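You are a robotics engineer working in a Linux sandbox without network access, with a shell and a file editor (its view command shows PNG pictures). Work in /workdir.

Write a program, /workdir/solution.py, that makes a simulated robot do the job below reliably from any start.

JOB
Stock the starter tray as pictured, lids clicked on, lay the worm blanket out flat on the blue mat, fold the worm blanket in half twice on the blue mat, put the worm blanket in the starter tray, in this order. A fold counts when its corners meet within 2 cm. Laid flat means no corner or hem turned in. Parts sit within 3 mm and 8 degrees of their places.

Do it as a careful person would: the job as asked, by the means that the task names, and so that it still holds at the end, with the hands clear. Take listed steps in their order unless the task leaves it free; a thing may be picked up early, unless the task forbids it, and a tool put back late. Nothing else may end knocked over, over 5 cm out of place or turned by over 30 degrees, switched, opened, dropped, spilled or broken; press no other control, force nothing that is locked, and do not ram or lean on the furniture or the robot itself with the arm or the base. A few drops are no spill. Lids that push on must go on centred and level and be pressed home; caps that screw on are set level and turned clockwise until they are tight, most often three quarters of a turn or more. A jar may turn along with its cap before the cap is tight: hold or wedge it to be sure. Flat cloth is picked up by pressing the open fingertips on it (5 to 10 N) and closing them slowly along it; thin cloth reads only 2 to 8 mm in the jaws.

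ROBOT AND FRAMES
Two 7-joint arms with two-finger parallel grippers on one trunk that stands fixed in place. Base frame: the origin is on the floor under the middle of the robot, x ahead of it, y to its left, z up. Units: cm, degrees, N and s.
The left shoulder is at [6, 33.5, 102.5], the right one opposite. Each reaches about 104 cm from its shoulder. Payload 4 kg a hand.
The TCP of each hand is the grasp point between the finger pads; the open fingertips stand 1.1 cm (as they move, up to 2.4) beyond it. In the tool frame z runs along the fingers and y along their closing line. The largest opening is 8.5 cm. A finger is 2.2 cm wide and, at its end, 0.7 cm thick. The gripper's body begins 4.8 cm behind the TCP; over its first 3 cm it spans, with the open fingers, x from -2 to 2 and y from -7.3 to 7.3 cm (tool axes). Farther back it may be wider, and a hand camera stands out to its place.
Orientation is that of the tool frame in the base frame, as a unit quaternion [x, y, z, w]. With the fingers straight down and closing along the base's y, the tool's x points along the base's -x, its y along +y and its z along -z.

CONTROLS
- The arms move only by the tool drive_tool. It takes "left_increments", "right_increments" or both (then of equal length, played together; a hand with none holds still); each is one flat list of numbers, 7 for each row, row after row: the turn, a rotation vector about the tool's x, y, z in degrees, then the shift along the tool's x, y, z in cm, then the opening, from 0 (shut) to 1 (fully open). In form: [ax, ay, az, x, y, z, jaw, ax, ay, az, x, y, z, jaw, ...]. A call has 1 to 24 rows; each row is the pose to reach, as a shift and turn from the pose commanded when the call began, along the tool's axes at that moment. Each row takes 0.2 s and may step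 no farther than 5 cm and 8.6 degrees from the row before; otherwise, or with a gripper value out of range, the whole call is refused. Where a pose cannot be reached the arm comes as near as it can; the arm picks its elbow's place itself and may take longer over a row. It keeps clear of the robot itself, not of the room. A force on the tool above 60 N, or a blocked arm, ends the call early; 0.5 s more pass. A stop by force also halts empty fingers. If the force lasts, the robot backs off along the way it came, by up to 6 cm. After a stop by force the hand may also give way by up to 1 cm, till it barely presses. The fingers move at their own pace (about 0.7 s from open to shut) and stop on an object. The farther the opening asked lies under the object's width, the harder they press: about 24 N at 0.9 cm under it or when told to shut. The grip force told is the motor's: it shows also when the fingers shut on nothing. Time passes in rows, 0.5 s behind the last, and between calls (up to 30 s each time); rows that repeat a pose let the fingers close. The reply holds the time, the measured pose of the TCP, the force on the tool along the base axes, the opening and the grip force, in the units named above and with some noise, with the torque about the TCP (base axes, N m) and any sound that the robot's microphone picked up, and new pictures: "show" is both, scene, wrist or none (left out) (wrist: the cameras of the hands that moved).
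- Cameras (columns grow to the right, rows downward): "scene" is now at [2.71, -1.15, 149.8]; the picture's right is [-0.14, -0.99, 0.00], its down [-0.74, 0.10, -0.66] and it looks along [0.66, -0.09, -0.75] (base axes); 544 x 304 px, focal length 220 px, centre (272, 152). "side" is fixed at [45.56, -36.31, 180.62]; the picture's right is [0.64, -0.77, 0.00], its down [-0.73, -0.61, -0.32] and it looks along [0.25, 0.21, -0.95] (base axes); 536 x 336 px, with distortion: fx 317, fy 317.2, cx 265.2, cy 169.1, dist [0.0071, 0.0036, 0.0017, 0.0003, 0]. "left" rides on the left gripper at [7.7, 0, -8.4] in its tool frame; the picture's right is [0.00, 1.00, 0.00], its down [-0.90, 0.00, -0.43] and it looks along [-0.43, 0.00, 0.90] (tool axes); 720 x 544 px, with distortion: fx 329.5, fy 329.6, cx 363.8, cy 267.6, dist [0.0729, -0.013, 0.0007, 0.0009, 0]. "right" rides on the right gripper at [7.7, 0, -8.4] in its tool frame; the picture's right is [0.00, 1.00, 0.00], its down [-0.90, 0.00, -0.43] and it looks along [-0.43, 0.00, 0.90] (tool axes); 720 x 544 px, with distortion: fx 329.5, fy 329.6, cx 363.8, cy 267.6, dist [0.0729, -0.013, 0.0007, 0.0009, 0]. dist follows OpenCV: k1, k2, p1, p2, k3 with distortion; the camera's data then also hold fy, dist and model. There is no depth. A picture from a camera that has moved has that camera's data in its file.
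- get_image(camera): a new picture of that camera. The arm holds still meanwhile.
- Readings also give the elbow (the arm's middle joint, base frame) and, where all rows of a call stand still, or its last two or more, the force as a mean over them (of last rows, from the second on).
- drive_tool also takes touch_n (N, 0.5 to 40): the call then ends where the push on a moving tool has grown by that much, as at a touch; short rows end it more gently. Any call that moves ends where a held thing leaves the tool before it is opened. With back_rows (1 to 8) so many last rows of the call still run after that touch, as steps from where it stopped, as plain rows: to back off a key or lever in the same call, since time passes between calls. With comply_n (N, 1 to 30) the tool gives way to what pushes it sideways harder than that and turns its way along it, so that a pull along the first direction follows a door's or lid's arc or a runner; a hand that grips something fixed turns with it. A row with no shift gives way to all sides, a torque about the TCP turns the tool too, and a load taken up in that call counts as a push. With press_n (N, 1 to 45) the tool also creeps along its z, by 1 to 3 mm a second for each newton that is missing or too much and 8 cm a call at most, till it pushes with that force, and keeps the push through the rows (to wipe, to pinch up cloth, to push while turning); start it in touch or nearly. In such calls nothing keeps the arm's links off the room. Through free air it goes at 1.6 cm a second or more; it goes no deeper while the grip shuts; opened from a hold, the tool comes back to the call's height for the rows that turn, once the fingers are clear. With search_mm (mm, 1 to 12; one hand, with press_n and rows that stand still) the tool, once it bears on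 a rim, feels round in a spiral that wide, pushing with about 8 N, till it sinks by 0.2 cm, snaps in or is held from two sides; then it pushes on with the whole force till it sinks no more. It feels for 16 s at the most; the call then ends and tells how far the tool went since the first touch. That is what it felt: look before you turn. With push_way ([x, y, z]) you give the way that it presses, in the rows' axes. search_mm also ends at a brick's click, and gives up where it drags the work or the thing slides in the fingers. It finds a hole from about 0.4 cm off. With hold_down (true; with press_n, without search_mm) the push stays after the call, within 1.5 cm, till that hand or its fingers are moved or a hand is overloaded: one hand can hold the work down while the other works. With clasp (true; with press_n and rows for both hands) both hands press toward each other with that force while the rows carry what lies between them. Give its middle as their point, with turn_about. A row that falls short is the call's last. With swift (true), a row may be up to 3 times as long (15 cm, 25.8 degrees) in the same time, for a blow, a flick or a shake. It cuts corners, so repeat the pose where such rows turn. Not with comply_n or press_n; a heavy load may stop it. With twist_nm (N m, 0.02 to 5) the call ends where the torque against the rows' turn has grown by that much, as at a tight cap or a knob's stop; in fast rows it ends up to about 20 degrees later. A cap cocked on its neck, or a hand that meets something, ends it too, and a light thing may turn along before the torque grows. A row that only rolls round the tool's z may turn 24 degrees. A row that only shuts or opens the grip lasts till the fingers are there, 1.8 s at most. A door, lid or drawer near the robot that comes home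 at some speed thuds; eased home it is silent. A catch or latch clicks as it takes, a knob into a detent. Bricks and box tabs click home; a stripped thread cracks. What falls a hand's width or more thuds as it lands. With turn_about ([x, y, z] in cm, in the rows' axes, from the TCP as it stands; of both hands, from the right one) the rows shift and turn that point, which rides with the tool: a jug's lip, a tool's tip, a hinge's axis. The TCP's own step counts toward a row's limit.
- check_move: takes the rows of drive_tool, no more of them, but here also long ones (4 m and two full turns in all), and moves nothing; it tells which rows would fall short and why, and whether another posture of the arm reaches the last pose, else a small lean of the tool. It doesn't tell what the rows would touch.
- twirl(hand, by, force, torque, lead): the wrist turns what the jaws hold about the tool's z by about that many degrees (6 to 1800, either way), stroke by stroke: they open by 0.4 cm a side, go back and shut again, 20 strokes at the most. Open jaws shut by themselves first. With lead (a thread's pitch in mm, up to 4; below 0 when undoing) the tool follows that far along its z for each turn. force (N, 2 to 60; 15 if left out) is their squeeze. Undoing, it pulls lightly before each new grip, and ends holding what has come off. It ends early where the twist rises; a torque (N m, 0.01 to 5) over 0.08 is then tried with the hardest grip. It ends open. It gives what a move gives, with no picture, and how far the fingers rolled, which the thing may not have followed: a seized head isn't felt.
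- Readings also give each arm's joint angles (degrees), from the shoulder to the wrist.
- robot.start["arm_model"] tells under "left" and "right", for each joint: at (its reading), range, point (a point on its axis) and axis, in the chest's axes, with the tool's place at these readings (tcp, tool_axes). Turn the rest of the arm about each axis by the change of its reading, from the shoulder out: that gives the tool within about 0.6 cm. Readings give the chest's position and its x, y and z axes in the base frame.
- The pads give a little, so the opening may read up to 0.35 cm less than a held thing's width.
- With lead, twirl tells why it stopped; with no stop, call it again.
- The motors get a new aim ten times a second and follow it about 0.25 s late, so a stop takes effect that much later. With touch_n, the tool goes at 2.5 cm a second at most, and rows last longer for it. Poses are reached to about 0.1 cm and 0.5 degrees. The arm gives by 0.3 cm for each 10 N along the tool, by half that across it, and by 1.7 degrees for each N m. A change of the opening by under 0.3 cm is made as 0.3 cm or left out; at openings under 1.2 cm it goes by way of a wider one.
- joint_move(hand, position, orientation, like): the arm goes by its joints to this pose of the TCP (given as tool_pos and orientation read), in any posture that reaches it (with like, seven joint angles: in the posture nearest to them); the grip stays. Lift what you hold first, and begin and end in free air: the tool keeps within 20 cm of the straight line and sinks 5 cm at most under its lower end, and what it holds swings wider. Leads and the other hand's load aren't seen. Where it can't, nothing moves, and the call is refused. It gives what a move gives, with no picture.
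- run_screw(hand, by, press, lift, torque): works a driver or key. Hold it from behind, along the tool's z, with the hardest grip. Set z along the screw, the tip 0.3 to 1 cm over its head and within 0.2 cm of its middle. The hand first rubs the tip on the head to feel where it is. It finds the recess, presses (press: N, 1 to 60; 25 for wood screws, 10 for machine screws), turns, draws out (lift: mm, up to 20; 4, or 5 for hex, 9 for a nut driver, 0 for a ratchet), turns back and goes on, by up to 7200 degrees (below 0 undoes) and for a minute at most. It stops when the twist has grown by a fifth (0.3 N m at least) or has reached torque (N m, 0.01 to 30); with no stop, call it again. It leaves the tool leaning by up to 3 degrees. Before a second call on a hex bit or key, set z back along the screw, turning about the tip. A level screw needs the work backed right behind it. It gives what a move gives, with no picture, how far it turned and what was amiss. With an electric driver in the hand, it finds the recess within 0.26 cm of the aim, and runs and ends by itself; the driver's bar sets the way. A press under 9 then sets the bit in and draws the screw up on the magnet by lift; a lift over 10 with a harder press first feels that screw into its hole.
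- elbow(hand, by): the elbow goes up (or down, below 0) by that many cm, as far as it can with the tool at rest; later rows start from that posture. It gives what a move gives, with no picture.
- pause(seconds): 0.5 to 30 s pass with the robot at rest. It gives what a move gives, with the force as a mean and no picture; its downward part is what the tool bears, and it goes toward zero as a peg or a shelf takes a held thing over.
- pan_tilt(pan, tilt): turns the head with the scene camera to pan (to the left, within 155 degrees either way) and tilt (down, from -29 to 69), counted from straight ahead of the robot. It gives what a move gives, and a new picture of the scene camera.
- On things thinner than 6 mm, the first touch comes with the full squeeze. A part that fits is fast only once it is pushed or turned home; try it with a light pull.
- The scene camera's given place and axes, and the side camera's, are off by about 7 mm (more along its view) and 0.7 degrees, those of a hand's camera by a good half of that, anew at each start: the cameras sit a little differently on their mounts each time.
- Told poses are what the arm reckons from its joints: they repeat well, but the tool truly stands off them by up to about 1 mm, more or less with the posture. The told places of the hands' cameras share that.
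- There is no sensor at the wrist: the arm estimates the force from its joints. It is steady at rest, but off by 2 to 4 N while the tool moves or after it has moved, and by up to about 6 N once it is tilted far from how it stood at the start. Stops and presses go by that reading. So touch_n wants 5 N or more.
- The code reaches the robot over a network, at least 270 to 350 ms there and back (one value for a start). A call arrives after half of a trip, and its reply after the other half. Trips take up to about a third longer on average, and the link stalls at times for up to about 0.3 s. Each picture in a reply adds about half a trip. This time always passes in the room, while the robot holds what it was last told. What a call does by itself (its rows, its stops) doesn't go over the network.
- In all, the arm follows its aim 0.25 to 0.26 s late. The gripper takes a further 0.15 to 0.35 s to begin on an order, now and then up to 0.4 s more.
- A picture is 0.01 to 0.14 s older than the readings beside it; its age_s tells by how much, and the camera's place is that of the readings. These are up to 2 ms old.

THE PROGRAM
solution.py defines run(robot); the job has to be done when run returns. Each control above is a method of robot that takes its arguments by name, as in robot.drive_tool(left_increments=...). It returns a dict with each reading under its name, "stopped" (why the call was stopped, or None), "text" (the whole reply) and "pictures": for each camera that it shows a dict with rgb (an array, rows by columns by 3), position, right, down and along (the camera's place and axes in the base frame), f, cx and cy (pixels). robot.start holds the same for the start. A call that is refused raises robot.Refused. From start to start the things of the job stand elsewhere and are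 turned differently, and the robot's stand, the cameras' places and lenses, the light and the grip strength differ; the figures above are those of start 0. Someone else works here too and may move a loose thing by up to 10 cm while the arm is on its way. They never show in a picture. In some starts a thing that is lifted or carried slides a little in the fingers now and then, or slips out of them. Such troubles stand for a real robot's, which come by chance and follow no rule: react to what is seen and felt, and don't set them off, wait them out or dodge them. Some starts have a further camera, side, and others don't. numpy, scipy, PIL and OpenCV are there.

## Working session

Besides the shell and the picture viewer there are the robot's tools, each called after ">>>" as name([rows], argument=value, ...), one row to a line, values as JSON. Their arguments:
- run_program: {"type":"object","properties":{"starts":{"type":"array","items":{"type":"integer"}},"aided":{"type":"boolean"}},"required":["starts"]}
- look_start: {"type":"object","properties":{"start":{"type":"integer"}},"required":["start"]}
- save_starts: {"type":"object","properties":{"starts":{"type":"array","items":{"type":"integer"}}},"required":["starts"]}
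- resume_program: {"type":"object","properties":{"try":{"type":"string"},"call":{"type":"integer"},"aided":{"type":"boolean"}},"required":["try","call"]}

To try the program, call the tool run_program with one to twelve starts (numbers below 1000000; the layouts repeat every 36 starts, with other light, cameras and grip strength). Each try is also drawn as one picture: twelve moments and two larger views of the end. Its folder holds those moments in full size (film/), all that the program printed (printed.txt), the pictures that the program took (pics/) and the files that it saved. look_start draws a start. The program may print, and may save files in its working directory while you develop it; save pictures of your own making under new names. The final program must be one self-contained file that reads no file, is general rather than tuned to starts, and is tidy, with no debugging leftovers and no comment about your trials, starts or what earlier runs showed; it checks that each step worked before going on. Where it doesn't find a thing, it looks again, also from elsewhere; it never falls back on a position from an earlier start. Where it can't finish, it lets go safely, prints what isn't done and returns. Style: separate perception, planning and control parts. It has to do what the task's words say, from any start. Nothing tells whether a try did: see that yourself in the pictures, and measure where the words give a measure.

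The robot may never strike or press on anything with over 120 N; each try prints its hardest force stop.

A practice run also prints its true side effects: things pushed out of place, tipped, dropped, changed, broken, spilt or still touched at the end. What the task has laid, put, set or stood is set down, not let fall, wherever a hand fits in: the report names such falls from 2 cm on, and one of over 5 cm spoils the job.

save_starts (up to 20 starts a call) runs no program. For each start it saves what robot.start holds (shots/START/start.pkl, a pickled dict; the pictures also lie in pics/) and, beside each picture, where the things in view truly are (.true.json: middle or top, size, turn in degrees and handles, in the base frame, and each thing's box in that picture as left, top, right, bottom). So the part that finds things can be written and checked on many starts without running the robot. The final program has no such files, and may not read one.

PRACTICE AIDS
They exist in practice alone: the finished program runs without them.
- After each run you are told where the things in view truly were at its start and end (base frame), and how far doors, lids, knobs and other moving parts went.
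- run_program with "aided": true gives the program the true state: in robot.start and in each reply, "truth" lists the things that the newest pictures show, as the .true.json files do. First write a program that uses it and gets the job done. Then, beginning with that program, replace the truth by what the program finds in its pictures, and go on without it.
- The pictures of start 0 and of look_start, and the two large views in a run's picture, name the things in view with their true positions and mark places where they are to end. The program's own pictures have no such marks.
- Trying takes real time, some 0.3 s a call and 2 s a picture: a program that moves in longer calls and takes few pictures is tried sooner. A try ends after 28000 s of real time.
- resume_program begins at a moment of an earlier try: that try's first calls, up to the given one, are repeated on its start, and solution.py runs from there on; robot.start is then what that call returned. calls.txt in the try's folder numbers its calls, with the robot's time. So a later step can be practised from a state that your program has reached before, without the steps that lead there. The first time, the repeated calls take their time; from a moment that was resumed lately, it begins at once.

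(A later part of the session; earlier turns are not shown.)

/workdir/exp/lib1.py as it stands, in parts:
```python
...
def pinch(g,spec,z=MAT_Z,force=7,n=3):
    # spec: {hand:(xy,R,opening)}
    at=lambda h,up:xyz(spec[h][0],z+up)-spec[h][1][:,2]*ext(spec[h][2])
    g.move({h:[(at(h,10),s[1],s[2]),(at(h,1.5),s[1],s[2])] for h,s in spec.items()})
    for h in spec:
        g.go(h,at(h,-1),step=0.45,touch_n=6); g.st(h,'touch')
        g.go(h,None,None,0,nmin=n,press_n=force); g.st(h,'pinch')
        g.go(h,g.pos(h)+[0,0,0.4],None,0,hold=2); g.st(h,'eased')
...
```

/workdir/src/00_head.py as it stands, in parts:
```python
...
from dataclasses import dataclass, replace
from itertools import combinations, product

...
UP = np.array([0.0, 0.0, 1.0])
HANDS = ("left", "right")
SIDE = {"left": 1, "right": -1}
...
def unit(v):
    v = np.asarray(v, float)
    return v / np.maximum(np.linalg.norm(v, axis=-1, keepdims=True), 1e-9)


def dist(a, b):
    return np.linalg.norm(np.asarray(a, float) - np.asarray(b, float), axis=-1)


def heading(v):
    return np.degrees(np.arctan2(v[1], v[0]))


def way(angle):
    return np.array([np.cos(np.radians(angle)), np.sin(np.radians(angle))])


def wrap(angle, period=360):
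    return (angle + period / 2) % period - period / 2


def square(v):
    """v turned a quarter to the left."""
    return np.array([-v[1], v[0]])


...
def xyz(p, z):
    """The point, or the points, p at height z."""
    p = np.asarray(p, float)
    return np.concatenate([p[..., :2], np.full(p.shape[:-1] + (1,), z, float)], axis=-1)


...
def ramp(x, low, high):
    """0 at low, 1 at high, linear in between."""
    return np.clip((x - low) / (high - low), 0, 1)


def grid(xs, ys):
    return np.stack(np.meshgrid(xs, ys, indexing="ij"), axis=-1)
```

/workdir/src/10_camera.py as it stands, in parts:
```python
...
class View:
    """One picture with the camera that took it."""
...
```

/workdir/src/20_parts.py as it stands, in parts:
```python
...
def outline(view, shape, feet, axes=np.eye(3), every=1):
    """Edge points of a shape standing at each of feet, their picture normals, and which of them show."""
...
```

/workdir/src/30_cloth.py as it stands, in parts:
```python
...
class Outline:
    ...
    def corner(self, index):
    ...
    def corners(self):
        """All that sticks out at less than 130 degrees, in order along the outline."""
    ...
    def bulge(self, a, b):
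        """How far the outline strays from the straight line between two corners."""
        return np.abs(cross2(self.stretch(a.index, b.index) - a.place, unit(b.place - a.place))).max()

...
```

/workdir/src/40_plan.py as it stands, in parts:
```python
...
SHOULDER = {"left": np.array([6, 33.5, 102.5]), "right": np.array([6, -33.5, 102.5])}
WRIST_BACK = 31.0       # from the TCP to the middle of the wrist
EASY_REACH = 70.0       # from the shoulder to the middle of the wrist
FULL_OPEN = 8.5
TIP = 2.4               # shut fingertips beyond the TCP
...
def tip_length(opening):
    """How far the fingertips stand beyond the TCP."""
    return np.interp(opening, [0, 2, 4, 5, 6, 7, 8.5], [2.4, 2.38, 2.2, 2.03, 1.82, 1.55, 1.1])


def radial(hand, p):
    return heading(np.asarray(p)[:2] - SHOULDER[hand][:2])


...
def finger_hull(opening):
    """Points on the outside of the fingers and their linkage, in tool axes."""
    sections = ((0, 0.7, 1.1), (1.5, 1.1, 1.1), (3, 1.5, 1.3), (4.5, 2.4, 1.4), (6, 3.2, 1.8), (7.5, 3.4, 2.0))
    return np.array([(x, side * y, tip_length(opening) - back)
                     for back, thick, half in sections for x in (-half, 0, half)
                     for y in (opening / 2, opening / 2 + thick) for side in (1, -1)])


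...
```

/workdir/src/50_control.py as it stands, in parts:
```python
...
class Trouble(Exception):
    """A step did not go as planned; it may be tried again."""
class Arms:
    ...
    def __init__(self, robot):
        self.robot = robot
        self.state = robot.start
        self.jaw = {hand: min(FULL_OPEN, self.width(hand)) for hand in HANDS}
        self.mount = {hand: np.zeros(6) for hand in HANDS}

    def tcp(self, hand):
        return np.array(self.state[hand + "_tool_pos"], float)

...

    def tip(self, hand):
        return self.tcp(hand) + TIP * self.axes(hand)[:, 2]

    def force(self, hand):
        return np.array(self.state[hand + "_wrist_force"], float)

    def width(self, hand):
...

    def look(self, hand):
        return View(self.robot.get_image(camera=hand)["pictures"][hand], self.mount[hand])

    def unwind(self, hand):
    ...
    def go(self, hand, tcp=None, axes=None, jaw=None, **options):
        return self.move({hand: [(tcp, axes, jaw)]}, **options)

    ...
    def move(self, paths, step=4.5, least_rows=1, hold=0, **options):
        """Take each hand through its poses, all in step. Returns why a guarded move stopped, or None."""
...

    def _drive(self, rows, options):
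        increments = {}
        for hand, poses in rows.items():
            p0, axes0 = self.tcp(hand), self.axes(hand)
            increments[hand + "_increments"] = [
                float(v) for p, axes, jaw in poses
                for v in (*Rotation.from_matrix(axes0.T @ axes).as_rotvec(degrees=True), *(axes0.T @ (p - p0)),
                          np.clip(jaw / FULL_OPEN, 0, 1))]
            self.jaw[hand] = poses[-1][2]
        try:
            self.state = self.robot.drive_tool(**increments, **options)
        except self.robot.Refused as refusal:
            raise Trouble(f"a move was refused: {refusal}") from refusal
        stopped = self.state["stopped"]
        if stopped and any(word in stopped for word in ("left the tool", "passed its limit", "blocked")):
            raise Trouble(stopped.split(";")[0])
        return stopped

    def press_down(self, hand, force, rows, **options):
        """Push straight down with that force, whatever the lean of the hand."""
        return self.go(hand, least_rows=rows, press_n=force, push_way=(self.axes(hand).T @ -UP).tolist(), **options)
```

View /workdir/start0/pics/000_scene.png

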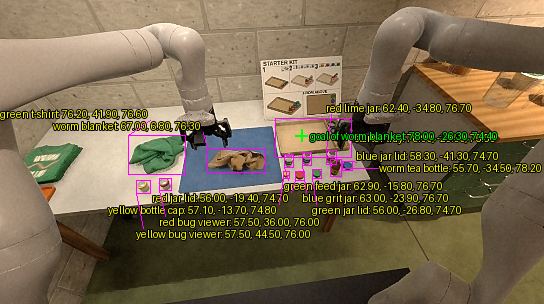

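```bash
cd /workdir && for s in 0 1 2 3 5 6 8 9; do echo "== $s"; grep -E "TRUE (laid|PASS1|PASS2|FOLD1|hang)|length|^D " runs/008_start$s/log.txt | cut -c1-200; done; ls runs/008_start0 runs/008_start0/pics v | head -120
```

```text
== 0
length 33.97994517937657
length 39.082420141464
D 37.282420141464
  TRUE hang [[76.3, 15.7, 82.8], [74.7, -13.4, 102.6], [76.9, 1.1, 82.1], [73.9, 27.9, 101.6]] open 0.19 top 104.0 dist [35.2 25.2 33.3 22.5 14.6 41.3]
  TRUE laid [[73.7, 14.1, 74.3], [56.1, -16.4, 78.3], [73.3, -0.3, 74.7], [55.0, 25.9, 77.0]] open 0.49 top 79.1 dist [35.4 23.8 32.  22.3 14.4 42.3]
  TRUE hang [[60.1, 28.8, 85.7], [55.3, -7.6, 81.9], [57.2, -5.6, 105.8], [55.2, 25.8, 105.9]] open 0.16 top 108.5 dist [36.9 24.1 31.5 21.  39.9 41.1]
  TRUE laid [[66.1, 26.6, 74.3], [54.1, -6.2, 74.3], [80.2, -5.6, 76.6], [78.0, 26.1, 76.1]] open 0.8 top 78.9 dist [34.9 26.2 31.8 12.  35.2 40.2]
  TRUE PASS1 [[66.1, 26.7, 74.3], [54.1, -6.2, 74.4], [81.1, -7.8, 74.9], [85.0, 24.7, 74.3]] open 0.83 top 77.3 dist [35.  27.1 32.7 19.  37.6 43.7]
  TRUE hang [[77.3, 24.8, 101.8], [82.8, -4.6, 100.8], [85.8, -4.1, 81.3], [84.3, 26.7, 86.4]] open 0.25 top 104.1 dist [29.9 19.7 31.3 17.  36.4 34.5]
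  TRUE laid [[53.0, 24.8, 74.2], [57.9, -4.7, 74.3], [83.5, -3.4, 74.5], [76.7, 28.8, 74.3]] open 0.78 top 77.0 dist [29.9 25.6 32.9 24.  41.5 38.4]
  TRUE PASS2 [[52.4, 27.7, 74.1], [57.8, -4.8, 74.3], [83.5, -3.3, 74.5], [76.6, 28.8, 74.3]] open 0.83 top 76.8 dist [32.9 25.7 32.8 24.2 43.9 38.5]
  TRUE FOLD1 [[73.6, 26.1, 75.1], [81.3, -2.2, 76.2], [82.9, -3.8, 74.3], [76.7, 29.3, 74.3]] open 0.36 top 77.7 dist [29.3  3.  33.7  4.5 31.3 31.9]
== 1
length 31.077275762786957
length 31.610106477720286
length 39.90753545927838
D 38.10753545927838
  TRUE hang [[77.9, 15.5, 81.5], [74.6, -12.6, 102.7], [79.7, 2.1, 82.5], [73.7, 28.3, 99.7]] open 0.19 top 103.0 dist [35.4 25.5 31.9 22.6 13.6 41. ]
  TRUE laid [[75.0, 12.6, 74.3], [55.8, -15.9, 78.1], [74.2, 0.4, 74.6], [54.6, 26.3, 74.9]] open 0.51 top 78.4 dist [34.6 24.8 32.5 24.6 12.2 42.3]
  TRUE hang [[58.1, 25.3, 103.6], [64.7, 20.7, 74.3], [63.8, 24.3, 82.5], [60.7, 29.6, 83.1]] open 0.15 top 106.0 dist [30.4  9.   6.2 21.1 21.9 13.1]
  TRUE laid [[81.2, 25.3, 74.4], [64.7, 20.7, 74.6], [61.1, 26.4, 74.5], [61.8, 30.1, 74.6]] open 0.21 top 79.7 dist [17.1  6.7  3.8 20.  20.1  9.8]
  TRUE PASS1 [[81.2, 25.3, 74.3], [64.6, 20.7, 74.6], [61.1, 26.4, 74.4], [61.7, 30.1, 74.5]] open 0.22 top 79.5 dist [17.2  6.7  3.7 20.1 20.1  9.8]
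  TRUE hang [[91.2, 11.2, 85.6], [78.9, 11.3, 80.0], [83.7, 4.8, 85.5], [81.7, 9.9, 99.4]] open 0.12 top 103.3 dist [13.5  9.8 14.9 16.8  9.9 19.7]
  TRUE laid [[77.4, 10.1, 75.3], [72.6, 14.0, 74.3], [70.8, 3.2, 74.6], [56.8, 9.4, 75.1]] open 0.22 top 77.4 dist [ 6.3 11.  15.3 20.6  9.6 16.5]
  TRUE PASS2 [[75.9, 10.6, 74.6], [72.4, 13.6, 74.3], [70.4, 3.1, 74.6], [56.9, 10.1, 75.9]] open 0.23 top 79.4 dist [ 4.6 10.7 15.3 19.1  9.3 16. ]
  TRUE FOLD1 [[75.9, 10.6, 74.6], [72.4, 13.6, 74.3], [70.4, 3.1, 74.6], [56.9, 10.1, 75.9]] open 0.23 top 79.4 dist [ 4.6 10.7 15.3 19.1  9.3 16. ]
== 2
length 52.07885947890181
D 39.5
  TRUE hang [[63.6, 16.0, 74.3], [74.8, 29.6, 101.1], [74.9, 32.7, 82.1], [65.7, 1.9, 74.3]] open 0.27 top 103.2 dist [32.1 19.3 33.1 14.3 21.6 39.6]
  TRUE laid [[63.6, 16.0, 74.3], [55.8, 27.1, 76.6], [77.3, 31.1, 74.3], [65.6, 2.5, 74.3]] open 0.38 top 78.5 dist [13.8 22.  30.9 13.6 20.4 26.6]
  TRUE hang [[55.9, -7.2, 81.1], [58.9, 28.2, 83.0], [56.9, 24.5, 104.8], [55.3, -7.2, 106.0]] open 0.12 top 107.4 dist [35.6 22.2 31.8 24.9 39.6 42.4]
  TRUE laid [[55.7, -9.2, 74.3], [54.7, 27.2, 74.3], [80.2, 24.8, 75.6], [77.9, -7.3, 76.3]] open 0.87 top 78.1 dist [36.4 25.6 32.2 22.4 41.9 41.6]
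  TRUE PASS1 [[55.7, -9.2, 74.3], [54.7, 27.2, 74.3], [80.4, 24.9, 74.3], [81.2, -7.3, 74.3]] open 0.89 top 76.9 dist [36.4 25.8 32.2 25.6 42.1 43.5]
  TRUE hang [[82.0, -8.1, 101.5], [82.1, 27.2, 102.0], [80.6, 27.1, 80.7], [83.1, -6.6, 78.3]] open 0.14 top 103.5 dist [35.3 21.4 33.9 23.3 40.9 41.3]
  TRUE laid [[57.4, -8.0, 74.3], [57.3, 27.1, 74.8], [82.7, 25.1, 74.3], [83.4, -6.9, 74.3]] open 0.88 top 76.8 dist [35.1 25.5 32.  26.  41.7 42.9]
  TRUE PASS2 [[57.2, -7.8, 74.9], [57.4, 26.9, 75.2], [82.7, 25.1, 74.3], [83.4, -6.9, 74.3]] open 0.91 top 76.6 dist [34.7 25.4 32.  26.2 41.6 42.7]
  TRUE FOLD1 [[80.0, -7.3, 76.1], [79.7, 25.8, 76.0], [82.3, 25.3, 74.3], [83.4, -6.9, 74.3]] open 0.41 top 77.0 dist [33.1  3.1 32.2  3.9 32.7 33. ]
== 3
length 36.10974892189124
length 41.99658511556476
D 39.5
  TRUE hang [[76.3, 17.8, 84.8], [74.7, -13.2, 102.5], [74.7, 0.9, 79.0], [74.8, 29.7, 101.9]] open 0.18 top 102.5 dist [35.7 27.4 36.8 20.9 17.9 42.9]
  TRUE laid [[70.2, 16.4, 75.1], [55.5, -16.5, 77.6], [76.9, -1.8, 74.3], [55.9, 26.8, 77.4]] open 0.53 top 78.0 dist [36.1 26.2 35.6 17.8 19.4 43.3]
  TRUE hang [[64.9, 26.9, 90.5], [56.1, -5.3, 81.6], [58.1, -5.8, 105.1], [55.0, 27.0, 104.7]] open 0.23 top 109.3 dist [34.5 23.6 32.9 17.3 36.5 39.7]
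  TRUE laid [[71.0, 27.3, 74.3], [54.0, -4.5, 74.7], [81.1, -6.0, 75.9], [78.1, 27.0, 75.1]] open 0.69 top 80.3 dist [36.1 27.2 33.1  7.2 34.8 39.7]
  TRUE PASS1 [[71.0, 27.3, 74.3], [54.0, -4.5, 74.7], [81.1, -7.2, 74.3], [80.1, 28.1, 75.2]] open 0.7 top 80.4 dist [36.1 27.2 35.3  9.2 35.9 41.8]
  TRUE hang [[83.0, 25.0, 101.7], [83.0, -6.7, 100.7], [83.9, -9.5, 79.1], [85.5, 26.7, 77.1]] open 0.2 top 102.8 dist [31.7 21.8 36.3 24.8 41.3 41. ]
  TRUE laid [[58.0, 24.9, 75.7], [57.7, -6.6, 74.7], [82.4, -9.6, 74.3], [82.0, 27.7, 75.1]] open 0.85 top 78.0 dist [31.5 24.9 37.3 24.2 42.3 42. ]
  TRUE PASS2 [[56.5, 25.9, 74.3], [57.5, -6.5, 74.3], [82.4, -9.6, 74.3], [82.0, 27.7, 75.0]] open 0.85 top 78.0 dist [32.4 25.1 37.3 25.6 43.9 42.1]
  TRUE FOLD1 [[76.5, 26.2, 76.0], [78.1, -7.6, 76.0], [82.5, -9.4, 74.3], [82.1, 27.7, 75.0]] open 0.42 top 77.5 dist [33.8  5.  37.1  5.9 36.1 35.5]
== 5
length 20.998211145270307
length 35.42410722566436
length 42.57748745210962
D 39.5
  TRUE hang [[76.3, 16.4, 80.7], [74.8, -13.7, 102.0], [75.8, 1.6, 80.1], [76.0, 29.6, 100.3]] open 0.2 top 102.3 dist [36.9 26.7 34.5 23.6 14.8 43.3]
  TRUE laid [[75.2, 13.4, 74.3], [55.8, -16.8, 77.4], [75.1, 0.0, 74.7], [56.8, 26.4, 75.6]] open 0.51 top 77.7 dist [36.  25.7 32.1 22.6 13.4 43.2]
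  TRUE hang [[58.2, 24.8, 105.3], [54.1, -7.3, 105.7], [60.3, 14.6, 96.9], [51.7, 25.3, 83.2]] open 0.21 top 108.4 dist [32.4 24.4 19.4 23.  13.4 39.7]
  TRUE laid [[81.2, 25.0, 76.1], [77.1, -7.5, 76.0], [74.5, 14.6, 74.3], [55.3, 24.1, 74.5]] open 0.44 top 79.0 dist [32.8 22.3 21.4 26.  12.5 38.4]
  TRUE PASS1 [[81.5, 26.2, 74.3], [79.9, -8.4, 74.3], [74.5, 14.6, 74.3], [55.3, 24.1, 74.5]] open 0.47 top 77.7 dist [34.6 23.6 21.4 26.3 13.5 40.8]
  TRUE hang [[86.0, 17.5, 79.5], [81.8, -4.4, 75.7], [89.2, 1.7, 86.3], [81.9, 16.8, 100.6]] open 0.18 top 103.5 dist [22.6 14.3 22.  21.5 17.5 32.7]
  TRUE laid [[80.9, 16.6, 74.3], [77.8, -5.8, 74.3], [73.9, 2.9, 76.6], [56.7, 17.3, 74.4]] open 0.46 top 77.6 dist [22.6  9.8 22.5 24.2 15.6 31.3]
  TRUE PASS2 [[80.8, 16.6, 74.3], [77.7, -5.8, 74.3], [73.6, 3.0, 76.1], [54.9, 19.9, 74.3]] open 0.49 top 77.3 dist [22.6  9.9 25.3 26.1 15.5 34.4]
  TRUE FOLD1 [[81.1, 16.9, 74.3], [79.2, -6.8, 74.8], [79.2, -9.2, 76.5], [75.1, 15.9, 74.6]] open 0.29 top 78.8 dist [23.8  2.9 25.5  6.1 26.3 23.1]
== 6
length 41.47498525047137
D 39.5
  TRUE hang [[75.8, 17.1, 81.4], [74.8, -13.6, 100.8], [74.9, 1.5, 80.1], [74.1, 29.2, 100.9]] open 0.22 top 103.0 dist [36.3 25.6 34.6 23.  15.7 42.8]
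  TRUE laid [[74.1, 14.6, 74.3], [55.7, -16.9, 76.0], [75.6, 0.4, 74.3], [55.0, 27.1, 76.3]] open 0.54 top 78.0 dist [36.5 26.4 33.8 22.9 14.3 44. ]
  TRUE hang [[58.3, 25.2, 106.4], [57.1, -6.5, 104.3], [59.5, 15.3, 95.8], [54.4, 25.6, 80.9]] open 0.18 top 107.2 dist [31.8 23.5 18.8 25.8 14.6 39.8]
  TRUE laid [[81.0, 25.0, 76.8], [79.9, -6.5, 74.9], [73.3, 14.9, 74.3], [55.0, 26.1, 75.5]] open 0.44 top 78.2 dist [31.6 22.4 21.5 26.1 12.9 41. ]
  TRUE PASS1 [[81.8, 26.1, 74.5], [81.2, -7.0, 74.4], [73.3, 14.9, 74.3], [55.0, 26.1, 75.5]] open 0.45 top 77.4 dist [33.1 23.3 21.5 26.8 14.1 42.2]
  TRUE hang [[81.9, 11.6, 78.2], [79.3, -4.6, 79.2], [87.6, -0.2, 87.9], [83.9, 17.9, 104.0]] open 0.16 top 104.0 dist [16.4 12.8 24.5 26.6 16.3 33.8]
  TRUE laid [[77.8, 10.9, 76.2], [78.7, -2.4, 76.5], [74.4, -3.6, 75.8], [59.4, 18.0, 77.7]] open 0.37 top 78.2 dist [13.3  4.5 26.4 19.8 14.9 28.1]
  TRUE PASS2 [[77.9, 11.0, 76.1], [78.6, -2.3, 76.5], [74.3, -3.6, 75.4], [60.3, 18.4, 75.8]] open 0.37 top 78.3 dist [13.3  4.6 26.1 19.1 15.1 27.6]
  TRUE FOLD1 [[77.9, 11.0, 76.1], [78.6, -2.3, 76.6], [74.3, -3.6, 75.4], [60.3, 18.4, 75.8]] open 0.37 top 78.3 dist [13.3  4.6 26.1 19.1 15.1 27.6]
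== 8
length 39.919186765397725
D 38.11918676539773
  TRUE hang [[62.4, 4.5, 74.4], [68.3, -11.3, 74.5], [59.1, 3.3, 74.3], [60.3, 27.5, 79.1]] open 0.37 top 82.2 dist [16.9 17.3 24.7 23.6  3.5 39.9]
  TRUE laid [[73.2, 18.0, 74.5], [69.4, -2.4, 74.3], [66.6, 18.2, 74.3], [55.2, 25.6, 74.6]] open 0.3 top 78.2 dist [20.8 20.8 13.6 19.5  6.6 31.4]
== 9
length 42.634889731692795
D 39.5
  TRUE hang [[74.7, 15.8, 79.8], [74.8, -13.8, 101.4], [74.0, 1.0, 79.8], [74.9, 29.3, 102.8]] open 0.22 top 102.8 dist [36.6 26.2 36.5 26.7 14.8 43.1]
  TRUE laid [[76.6, 12.6, 74.3], [55.7, -17.0, 76.9], [77.1, -2.2, 74.3], [56.1, 26.3, 78.0]] open 0.54 top 78.0 dist [36.3 26.1 35.6 24.9 14.8 43.3]
  TRUE hang [[62.7, 26.8, 84.1], [57.6, -7.6, 82.0], [57.8, -6.2, 105.0], [54.8, 26.6, 106.1]] open 0.15 top 108.3 dist [34.8 23.  33.  23.4 39.4 41.9]
  TRUE laid [[65.0, 23.6, 74.3], [53.6, -6.6, 74.3], [81.0, -6.1, 75.7], [77.7, 26.8, 76.3]] open 0.8 top 78.8 dist [32.3 27.4 33.1 13.2 33.8 41.2]
  TRUE PASS1 [[65.1, 23.7, 74.3], [53.6, -6.6, 74.3], [81.3, -6.7, 74.5], [77.6, 25.1, 75.0]] open 0.83 top 77.6 dist [32.4 27.7 32.  12.6 34.4 39.8]
  TRUE hang [[78.8, 23.6, 96.5], [81.8, -2.8, 101.9], [85.6, 0.2, 79.2], [85.3, 23.4, 88.5]] open 0.31 top 104.4 dist [27.1 23.2 25.  10.3 29.9 29.6]
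  TRUE laid [[57.8, 23.6, 74.3], [56.8, -3.0, 76.2], [83.4, 0.5, 74.3], [75.6, 23.9, 74.3]] open 0.74 top 78.4 dist [26.7 26.9 24.7 17.8 34.5 32.9]
  TRUE PASS2 [[57.8, 23.6, 74.3], [56.5, -5.0, 74.3], [83.4, 0.5, 74.3], [75.6, 23.9, 74.3]] open 0.76 top 78.5 dist [28.6 27.5 24.7 17.8 34.5 34.6]
  TRUE FOLD1 [[73.2, 25.4, 75.2], [80.3, -1.3, 74.5], [82.8, 0.3, 74.3], [73.9, 23.8, 74.3]] open 0.28 top 78.7 dist [27.6  3.  25.1  2.  26.9 25.9]
runs/008_start0:
calls.txt
film
film.png
log.txt
pics
printed.txt
solution.py

runs/008_start0/pics:
000_left.json
000_left.png
000_right.json
000_right.png
000_scene.json
000_scene.png
000_side.json
000_side.png
006_left.json
006_left.png
019_left.json
019_left.png
034_right.json
034_right.png
049_left.json
049_left.png
059_scene.json
059_scene.png
067_left.json
067_left.png
074_left.json
074_left.png
075_right.json
075_right.png
082_left.json
082_left.png
083_right.json
083_right.png
087_left.json
087_left.png
094_left.json
094_left.png
095_right.json
095_right.png
098_left.json
098_left.png
099_right.json
099_right.png
101_left.json
101_left.png
102_right.json
102_right.png
107_left.json
107_left.png

v:
a.png
b.png
```

View /workdir/runs/008_start2/film.png

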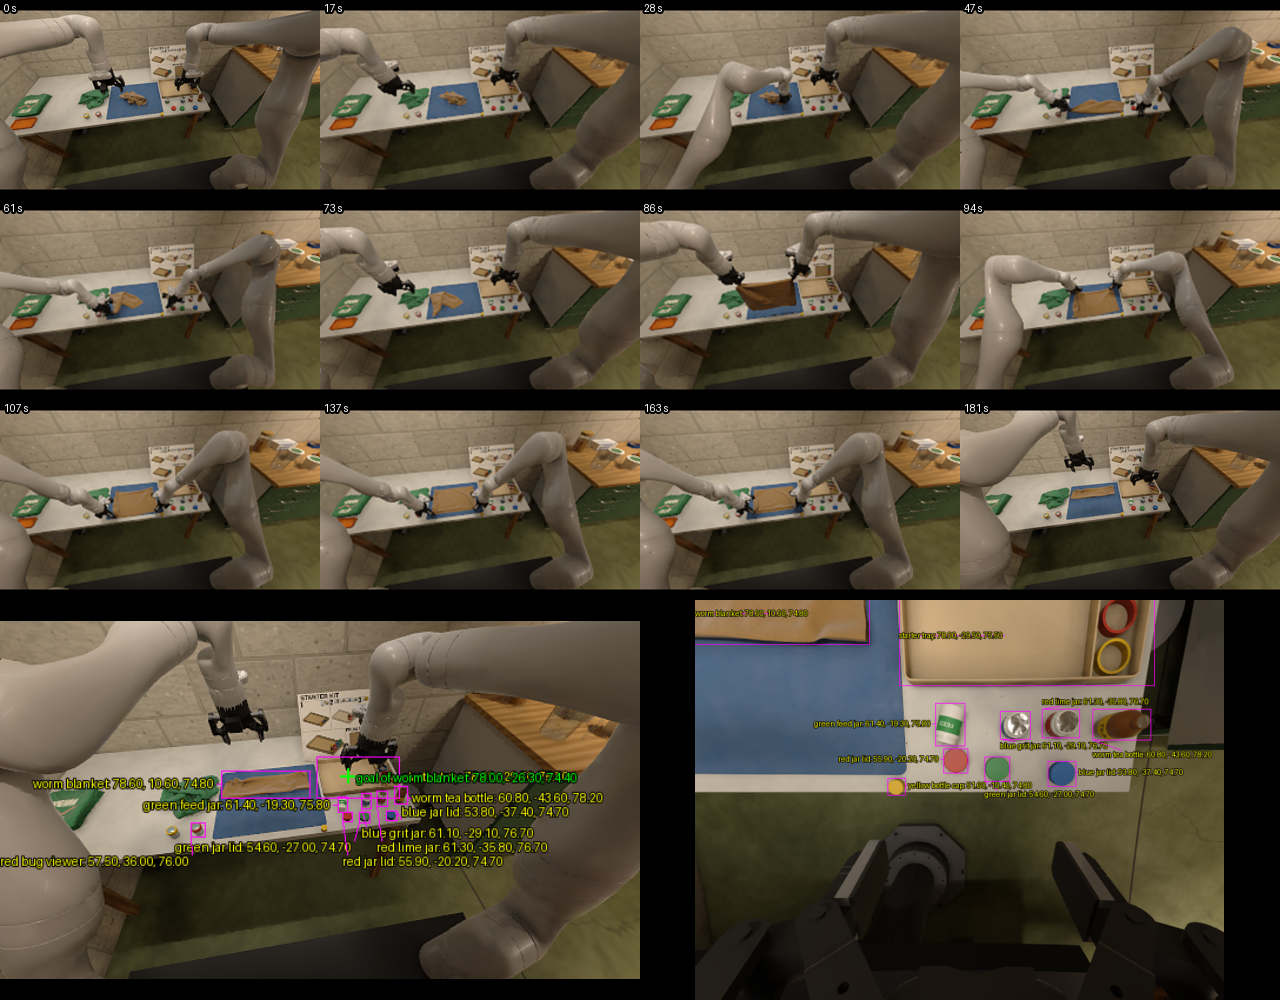

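```bash
cd /workdir && cat > src/45_plan_cloth.py <<'EOF'

# ======================================================================== planning: the blanket

TOE = np.array([-1.1, 0, TIP])      # the edge of the leaning fingertips that touches first, in tool axes
LEAN = 20                           # of the fingers, wherever the reach allows it


def toe_axes(hand, toe, yaw, pitch=LEAN):
    """The tool axes nearest to yaw and pitch that keep the toe in easy reach, and how far off they are."""
    yaws, pitches = grid(wrap(radial(hand, toe) - yaw) * np.linspace(0, 1, 31), np.arange(0, 66 - pitch)).reshape(-1, 2).T
    angles = np.stack([yaw + yaws, -pitch - pitches, np.full_like(yaws, 180)], axis=-1)
    axes = Rotation.from_euler("ZYX", angles, degrees=True).as_matrix()
    beyond = dist(toe - axes @ (TOE + WRIST_BACK * UP), SHOULDER[hand]) - EASY_REACH
    strain = np.hypot(yaws, pitches) + 50 * np.maximum(beyond, 0) + np.maximum(np.abs(wrap(yaw + yaws - radial(hand, toe))) - 100, 0) * 5
    return axes[strain.argmin()], strain.min()


def toe_pose(hand, toe, yaw, pitch=LEAN, jaw=None):
    axes = toe_axes(hand, toe, yaw, pitch)[0]
    return toe - axes @ TOE, axes, jaw


@dataclass
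class Pinch:
    """The fingers close across a corner, so that it rises between them as a ridge."""
    corner: Corner
    axes: np.ndarray
    depth: float
    opening: float
    strain: float

    @property
    def toe(self):
        return self.corner.place + self.depth * self.corner.inward

    @property
    def yaw(self):
        return heading(self.axes[:, 0])

    def pose(self, z):
        return xyz(self.toe, z) - self.axes @ [TOE[0], 0, tip_length(self.opening)], self.axes, self.opening


def plan_pinch(hand, corner, z, depth=1.5, opening=4.4):
    """The easier of the two ways to take a corner: the fingers leaning into it, or out of it."""
    ways = []
    for sign in (1, -1):
        deep = depth - 0.4 * sign
        axes, strain = toe_axes(hand, xyz(corner.place + deep * corner.inward, z), heading(sign * corner.inward))
        ways.append(Pinch(corner, axes, deep, opening, strain))
    return min(ways, key=lambda pinch: pinch.strain)


def clearance(pinch, z, obstacles):
    """Room between the open fingers and the obstacles."""
    tcp, axes, opening = pinch.pose(z)
    hull = tcp + finger_hull(opening) @ axes.T
    return min(np.maximum(dist(hull[:, :2], p[:2]) - r, hull[:, 2] - p[2] - h).min() for p, r, h in obstacles)


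@dataclass
class Bar:
    """Two toes with a hem between them. The angle is that of the way from the right toe to the left."""
    middle: np.ndarray
    angle: float
    span: float

    @classmethod
    def between(cls, toes):
        across = (toes["left"] - toes["right"])[:2]
        return cls((toes["left"] + toes["right"]) / 2, heading(across), np.linalg.norm(across))

    def toe(self, hand):
        return self.middle + xyz(SIDE[hand] * self.span / 2 * way(self.angle), 0)

    def toward(self, other, share):
        return Bar(self.middle + share * (other.middle - self.middle),
                   self.angle + share * wrap(other.angle - self.angle), self.span + share * (other.span - self.span))


def bar_paths(bars, yaws):
    """Poses that take both toes through the bars; the hands start at yaws and turn with the bar."""
    steps = [a.toward(b, share) for a, b in zip(bars, bars[1:])
             for count in [int(max(dist(a.toe(hand), b.toe(hand)) for hand in HANDS) // 9) + 1]
             for share in np.arange(1, count + 1) / count]
    return {hand: [toe_pose(hand, bar.toe(hand), yaws[hand] + wrap(bar.angle - bars[0].angle)) for bar in steps]
            for hand in HANDS}


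def plan_spreading(mat, held, hem, body):
    """Bars that lift a hem till the blanket hangs free, and those that then draw it out over the mat.

    body is 1 if the blanket lies to the left of the way from the right toe to the left one, else -1.
    """
    drop = LONG + SHORT - hem
    angle = mat.angle + (90 if hem == LONG else 0)
    back = body * square(way(angle))
    centre = mat.at(-3.7, -0.5 - (1.0 * body if hem == SHORT else 0))
    span = min(held.span + 1.0, hem - 1.8)
    over = centre + back * (drop / 2 + (3.5 if hem == SHORT else 4.5))
    end = centre - back * (drop / 2 - 1.1)

    def bar(place, height):
        return Bar(xyz(place, mat.z + height), angle, span)

    half_way = replace(held, middle=xyz((held.middle[:2] + centre) / 2, mat.z + 0.6 * drop))
    lifting = [held, half_way, bar(centre, drop + 2), bar(over, drop + 2)]
    laying = [lifting[-1], bar(over, drop - 2), bar(end + 4 * back, 3), bar(end, 0.5)]
    return lifting, laying


@dataclass
class Hem:
    """A hem that the two hands can take by its ends."""
    pinches: dict
    length: float
    body: int
    cost: float


def plan_hems(outline, mat, obstacles):
    """The hems that lie open to view, the most promising first."""
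    hems = []
    for a, b in permutations([corner for corner in outline.corners() if corner.flaw < 6], 2):
        seen = dist(a.place, b.place)
        length = LONG if seen > (LONG + SHORT) / 2 - 1.5 else SHORT
        if not length - 6 < seen < length + 2.5 or outline.bulge(a, b) > 3.5:
            continue
        for left, right, body in ((b, a, 1), (a, b, -1)):
            pinches = {"left": plan_pinch("left", left, mat.z), "right": plan_pinch("right", right, mat.z)}
            turning = abs(wrap(heading(left.place - right.place) - mat.angle - (90 if length == LONG else 0)))
            if abs(wrap(heading(left.place - right.place) - 50)) > 85 or turning > 110:
                continue
            if min(clearance(pinch, mat.z, obstacles) for pinch in pinches.values()) < 0.2:
                continue
            strain = max(pinch.strain for pinch in pinches.values())
            if strain < 45:
                cost = a.flaw + b.flaw + max(length - seen, 0) + outline.bulge(a, b) + strain / 30
                hems.append(Hem(pinches, length, body, cost))
    return sorted(hems, key=lambda hem: hem.cost)


def plan_fold(toes, yaws, goals, turns):
    """Poses that take each toe over an arch to its goal, turning the hand on the way."""
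    reach = np.mean([dist(toes[hand], goals[hand]) for hand in HANDS])
    shares = np.linspace(0, 1, int(reach / 2.5))[1:]
    return {hand: [toe_pose(hand, toes[hand] + t * (goals[hand] - toes[hand]) + (reach / 2 - 1.5) * np.sin(np.pi * t) * UP,
                            yaws[hand] + turns[hand] * ramp(t, 0.2, 0.9)) for t in shares] for hand in HANDS}
EOF
python - <<'EOF'
import re
def sub(f,a,b,n=1):
    s=open(f).read(); assert a in s,(f,a); open(f,'w').write(s.replace(a,b) if n==0 else s.replace(a,b,n))
sub('src/00_head.py','import combinations, product','import combinations, permutations, product')
# control
sub('src/50_control.py','''        self.mount = {hand: np.zeros(6) for hand in HANDS}
''','''        self.mount = {hand: np.zeros(6) for hand in HANDS}
        self.cast = {}
        self.snaps = 0
''')
sub('src/50_control.py','''    def tip(self, hand):
        return self.tcp(hand) + TIP * self.axes(hand)[:, 2]

    def force(self, hand):
        return np.array(self.state[hand + "_wrist_force"], float)
''','''    def toe(self, hand):
        return self.tcp(hand) + self.axes(hand) @ TOE

    def yaw(self, hand):
        return heading(self.axes(hand)[:, 0])
''')
sub('src/50_control.py','''    def look(self, hand):
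        return View(self.robot.get_image(camera=hand)["pictures"][hand], self.mount[hand])
''','''    def look(self, hand, close=False):
        """A close look may show nothing white, so it takes the colour cast of the camera's first picture."""
        picture = self.robot.get_image(camera=hand)["pictures"][hand]
        view = View(picture, self.mount[hand], self.cast.get(hand) if close else None)
        self.cast.setdefault(hand, view.cast)
        return view
''')
sub('src/50_control.py','''    def _drive(self, rows, options):
        increments = {}
        for hand, poses in rows.items():
            p0, axes0 = self.tcp(hand), self.axes(hand)
            increments[hand + "_increments"] = [
                float(v) for p, axes, jaw in poses
                for v in (*Rotation.from_matrix(axes0.T @ axes).as_rotvec(degrees=True), *(axes0.T @ (p - p0)),
                          np.clip(jaw / FULL_OPEN, 0, 1))]
            self.jaw[hand] = poses[-1][2]
        try:
            self.state = self.robot.drive_tool(**increments, **options)
        except self.robot.Refused as refusal:
            raise Trouble(f"a move was refused: {refusal}") from refusal
''','''    def can_move(self, paths):
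        """Whether the hands would reach all these poses without the arms meeting."""
        rows = {hand: [(p, axes, 0) for p, axes, _ in poses] for hand, poses in paths.items()}
        try:
            return "fall short" not in self.robot.check_move(**self._increments(rows))["text"]
        except self.robot.Refused:
            return False

    def _increments(self, rows):
        return {hand + "_increments": [
            float(v) for p, axes, jaw in poses
            for v in (*Rotation.from_matrix(self.axes(hand).T @ axes).as_rotvec(degrees=True),
                      *(self.axes(hand).T @ (p - self.tcp(hand))), np.clip(jaw / FULL_OPEN, 0, 1))]
            for hand, poses in rows.items()}

    def _drive(self, rows, options):
        try:
            self.state = self.robot.drive_tool(**self._increments(rows), **options)
        except self.robot.Refused as refusal:
            raise Trouble(f"a move was refused: {refusal}") from refusal
        self.jaw.update({hand: poses[-1][2] for hand, poses in rows.items()})
        self.snaps += "heard: snap" in self.state["text"]
''')
sub('src/50_control.py','''    def press_down(self, hand, force, rows, **options):
        """Push straight down with that force, whatever the lean of the hand."""
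        return self.go(hand, least_rows=rows, press_n=force, push_way=(self.axes(hand).T @ -UP).tolist(), **options)
''','''    def grip(self, hands, jaw, **options):
        return self.move({hand: [(None, None, jaw)] for hand in hands}, **options)

    def press_down(self, hands, force, rows, jaw=None, **options):
        """Push straight down with that force, whatever the lean of the hands."""
        down = unit(sum(self.axes(hand).T @ -UP for hand in hands))
        return self.grip(hands, jaw, least_rows=rows, press_n=force, push_way=down.tolist(), **options)
''')
EOF
grep -h -o "TEXT.*" runs/011_start12/log.txt | sort | uniq -c | sort -rn | head; sed -n 1,60p runs/011_start13/log.txt | cut -c1-170
```

```text
      4 TEXT heard: snap 
      1 TEXT the right tool went since the first touch: [0.27, 0.12, -1.28] 
      1 TEXT the right tool went since the first touch: [0.26, -0.14, -1.25] 
      1 TEXT the right tool went since the first touch: [0.23, 0.15, -1.29] 
      1 TEXT the right tool went since the first touch: [0.05, 0.2, -1.26] 
1 t8/8 unwind:464<main<run  l[ 52.01  31.98 104.  ] F[ 0  0 -1] w8.51 g0    | B [[66.0, 10.8, 74.3], [58.1, -1.7, 76.2], [71.4, 11.2, 78.8], [71.8, 18.0, 74.3]] open 0.25
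2 t16/15 unwind:464<main<run  r[ 51.98 -22.04 104.03] F[ 0  0 -1] w8.51 g0   
3 t17/17 find_tray:560<stock<main  r[ 66.06 -27.94 103.95] F[-2  0  0] w8.51 g0   
4 PIC find_tray:560<stock<main right
5 t21/24 find_tray:566<stock<main  r[ 76.37 -41.75  89.47] F[ 1 -1  1] w8.51 g0   
6 PIC find_tray:566<stock<main right
7 t24/29 find_tray:566<stock<main  r[ 73.18 -46.83  89.33] F[-1  1  1] w8.51 g0   
8 PIC find_tray:566<stock<main right
9 t29/34 find_tray:566<stock<main  r[ 73.2  -37.69  89.39] F[0 0 0] w8.51 g0   
10 PIC find_tray:566<stock<main right
11 t32/39 find_tray:566<stock<main  r[ 73.34 -39.77  93.33] F[0 1 1] w8.51 g0   
12 PIC find_tray:566<stock<main right
13 t37/47 find_parts:582<take<put  r[ 67.98 -27.99  97.05] F[0 0 0] w8.51 g0   
14 PIC find_parts:582<take<put right
15 t41/55 take:599<put<stock  r[ 62.13 -15.24  83.55] F[-1  1  1] w4.96 g0   
16 PIC take:600<put<stock right
17 t43/58 take:603<put<stock  r[ 62.09 -15.29  83.51] F[-1  1  0] w4.96 g0   
18 t46/61 take:604<put<stock {'touch_n': 8} r[ 62.02 -15.25  79.37] F[-1  0  1] w4.96 g0   
19 t48/63 take:608<put<stock  r[ 62.02 -15.27  79.42] F[0 0 2] w3.56 g24   
20 PIC take:610<put<stock right
21 t50/67 put:638<stock<main  r[ 62.07 -15.34  83.66] F[-1  2  0] w3.56 g24   
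22 t53/72 put:640<stock<main  r[ 81.03 -42.54  83.62] F[-1  0  0] w3.56 g23   
23 PIC put:642<stock<main right
24 t55/76 seat_part:660<put<stock  r[ 85.24 -42.7   81.95] F[-1  0  0] w3.56 g23   
25 t57/79 seat_part:662<put<stock {'touch_n': 6} r[ 85.11 -42.69  80.72] F[0 0 1] w3.56 g23 STOP stopped in row 5 (right hand): the force on the tool changed by as much a
26 t75/110 seat_part:664<put<stock {'press_n': 10, 'search_mm': 4} r[ 84.9  -42.58  79.74] F[ 1 -6  9] w3.56 g23  TEXT the right tool went since the first touch: [-0.32, 
27 t78/113 let_go:672<put<stock  r[ 84.9  -42.59  79.75] F[0 0 1] w4.56 g0   
28 t79/114 let_go:673<put<stock  r[ 84.68 -41.82  85.71] F[0 0 0] w4.56 g0   
   SHORT right 1.3 [-11.4, 61.2, -10.2, 46.0, 6.7, 49.6, 5.6]
29 PIC let_go:675<put<stock right
30 t82/119 find_parts:582<take<put  r[ 68.09 -27.91  97.1 ] F[0 1 0] w8.48 g0   
31 PIC find_parts:582<take<put right
32 t87/127 take:599<put<stock  r[51.77  1.66 83.6 ] F[0 1 0] w5.01 g0   
33 PIC take:600<put<stock right
34 t89/131 take:603<put<stock  r[51.7   1.48 83.57] F[0 1 0] w5.01 g0   
35 t92/133 take:604<put<stock {'touch_n': 8} r[51.79  1.48 79.31] F[0 0 2] w5.01 g0   
36 t94/135 take:608<put<stock  r[51.79  1.48 79.36] F[-1  1  2] w3.56 g23   
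37 PIC take:610<put<stock right
38 t96/139 put:638<stock<main  r[51.79  1.42 83.57] F[1 0 0] w3.56 g23   
39 t101/146 put:640<stock<main  r[ 76.48 -42.52  83.19] F[-2  2  0] w3.56 g23   
40 PIC put:642<stock<main right
41 t103/150 seat_part:660<put<stock  r[ 80.37 -42.65  81.89] F[0 0 1] w3.56 g24   
42 t105/153 seat_part:662<put<stock {'touch_n': 6} r[ 80.32 -42.74  80.96] F[-1  0  2] w3.56 g23 STOP stopped in row 4 (right hand): the force on the tool changed by as m
43 t111/162 seat_part:664<put<stock {'press_n': 10, 'search_mm': 4} r[ 80.48 -42.56  79.66] F[0 1 1] w3.53 g23 STOP stopped in row 3 (right hand): it sank and bears again
44 t113/164 let_go:672<put<stock  r[ 80.47 -42.55  79.66] F[0 1 1] w4.65 g0   
45 t115/165 let_go:673<put<stock  r[ 80.47 -42.53  86.67] F[0 1 0] w4.65 g0   
46 PIC let_go:675<put<stock right
47 t117/169 find_parts:582<take<put  r[ 67.95 -28.04  96.97] F[-1  0  0] w8.51 g0   
48 PIC find_parts:582<take<put right
49 t121/175 take:599<put<stock  r[ 63.13 -46.14  83.44] F[-1  0 -1] w5.01 g0   
50 PIC take:600<put<stock right
51 t123/178 take:603<put<stock  r[ 63.16 -46.04  83.59] F[-1  0  0] w5.01 g0   
52 t125/180 take:604<put<stock {'touch_n': 8} r[ 63.16 -46.12  79.34] F[0 0 2] w5.01 g0   
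53 t127/182 take:608<put<stock  r[ 63.16 -46.13  79.42] F[0 0 2] w3.56 g22   
54 PIC take:610<put<stock right
55 t129/185 put:638<stock<main  r[ 63.11 -46.09  89.13] F[ 0  0 -1] w3.56 g23   
56 t131/188 put:640<stock<main  r[ 71.16 -42.62  89.05] F[-1  0 -1] w3.53 g22   
57 PIC put:642<stock<main right
58 t134/193 seat_part:660<put<stock  r[ 75.33 -42.7   81.89] F[0 1 0] w3.53 g22   
59 t136/196 seat_part:662<put<stock {'touch_n': 6} r[ 75.43 -42.72  80.25] F[-1  1  2] w3.53 g22 STOP stopped in row 7 (right hand): the force on the tool changed by as m
```

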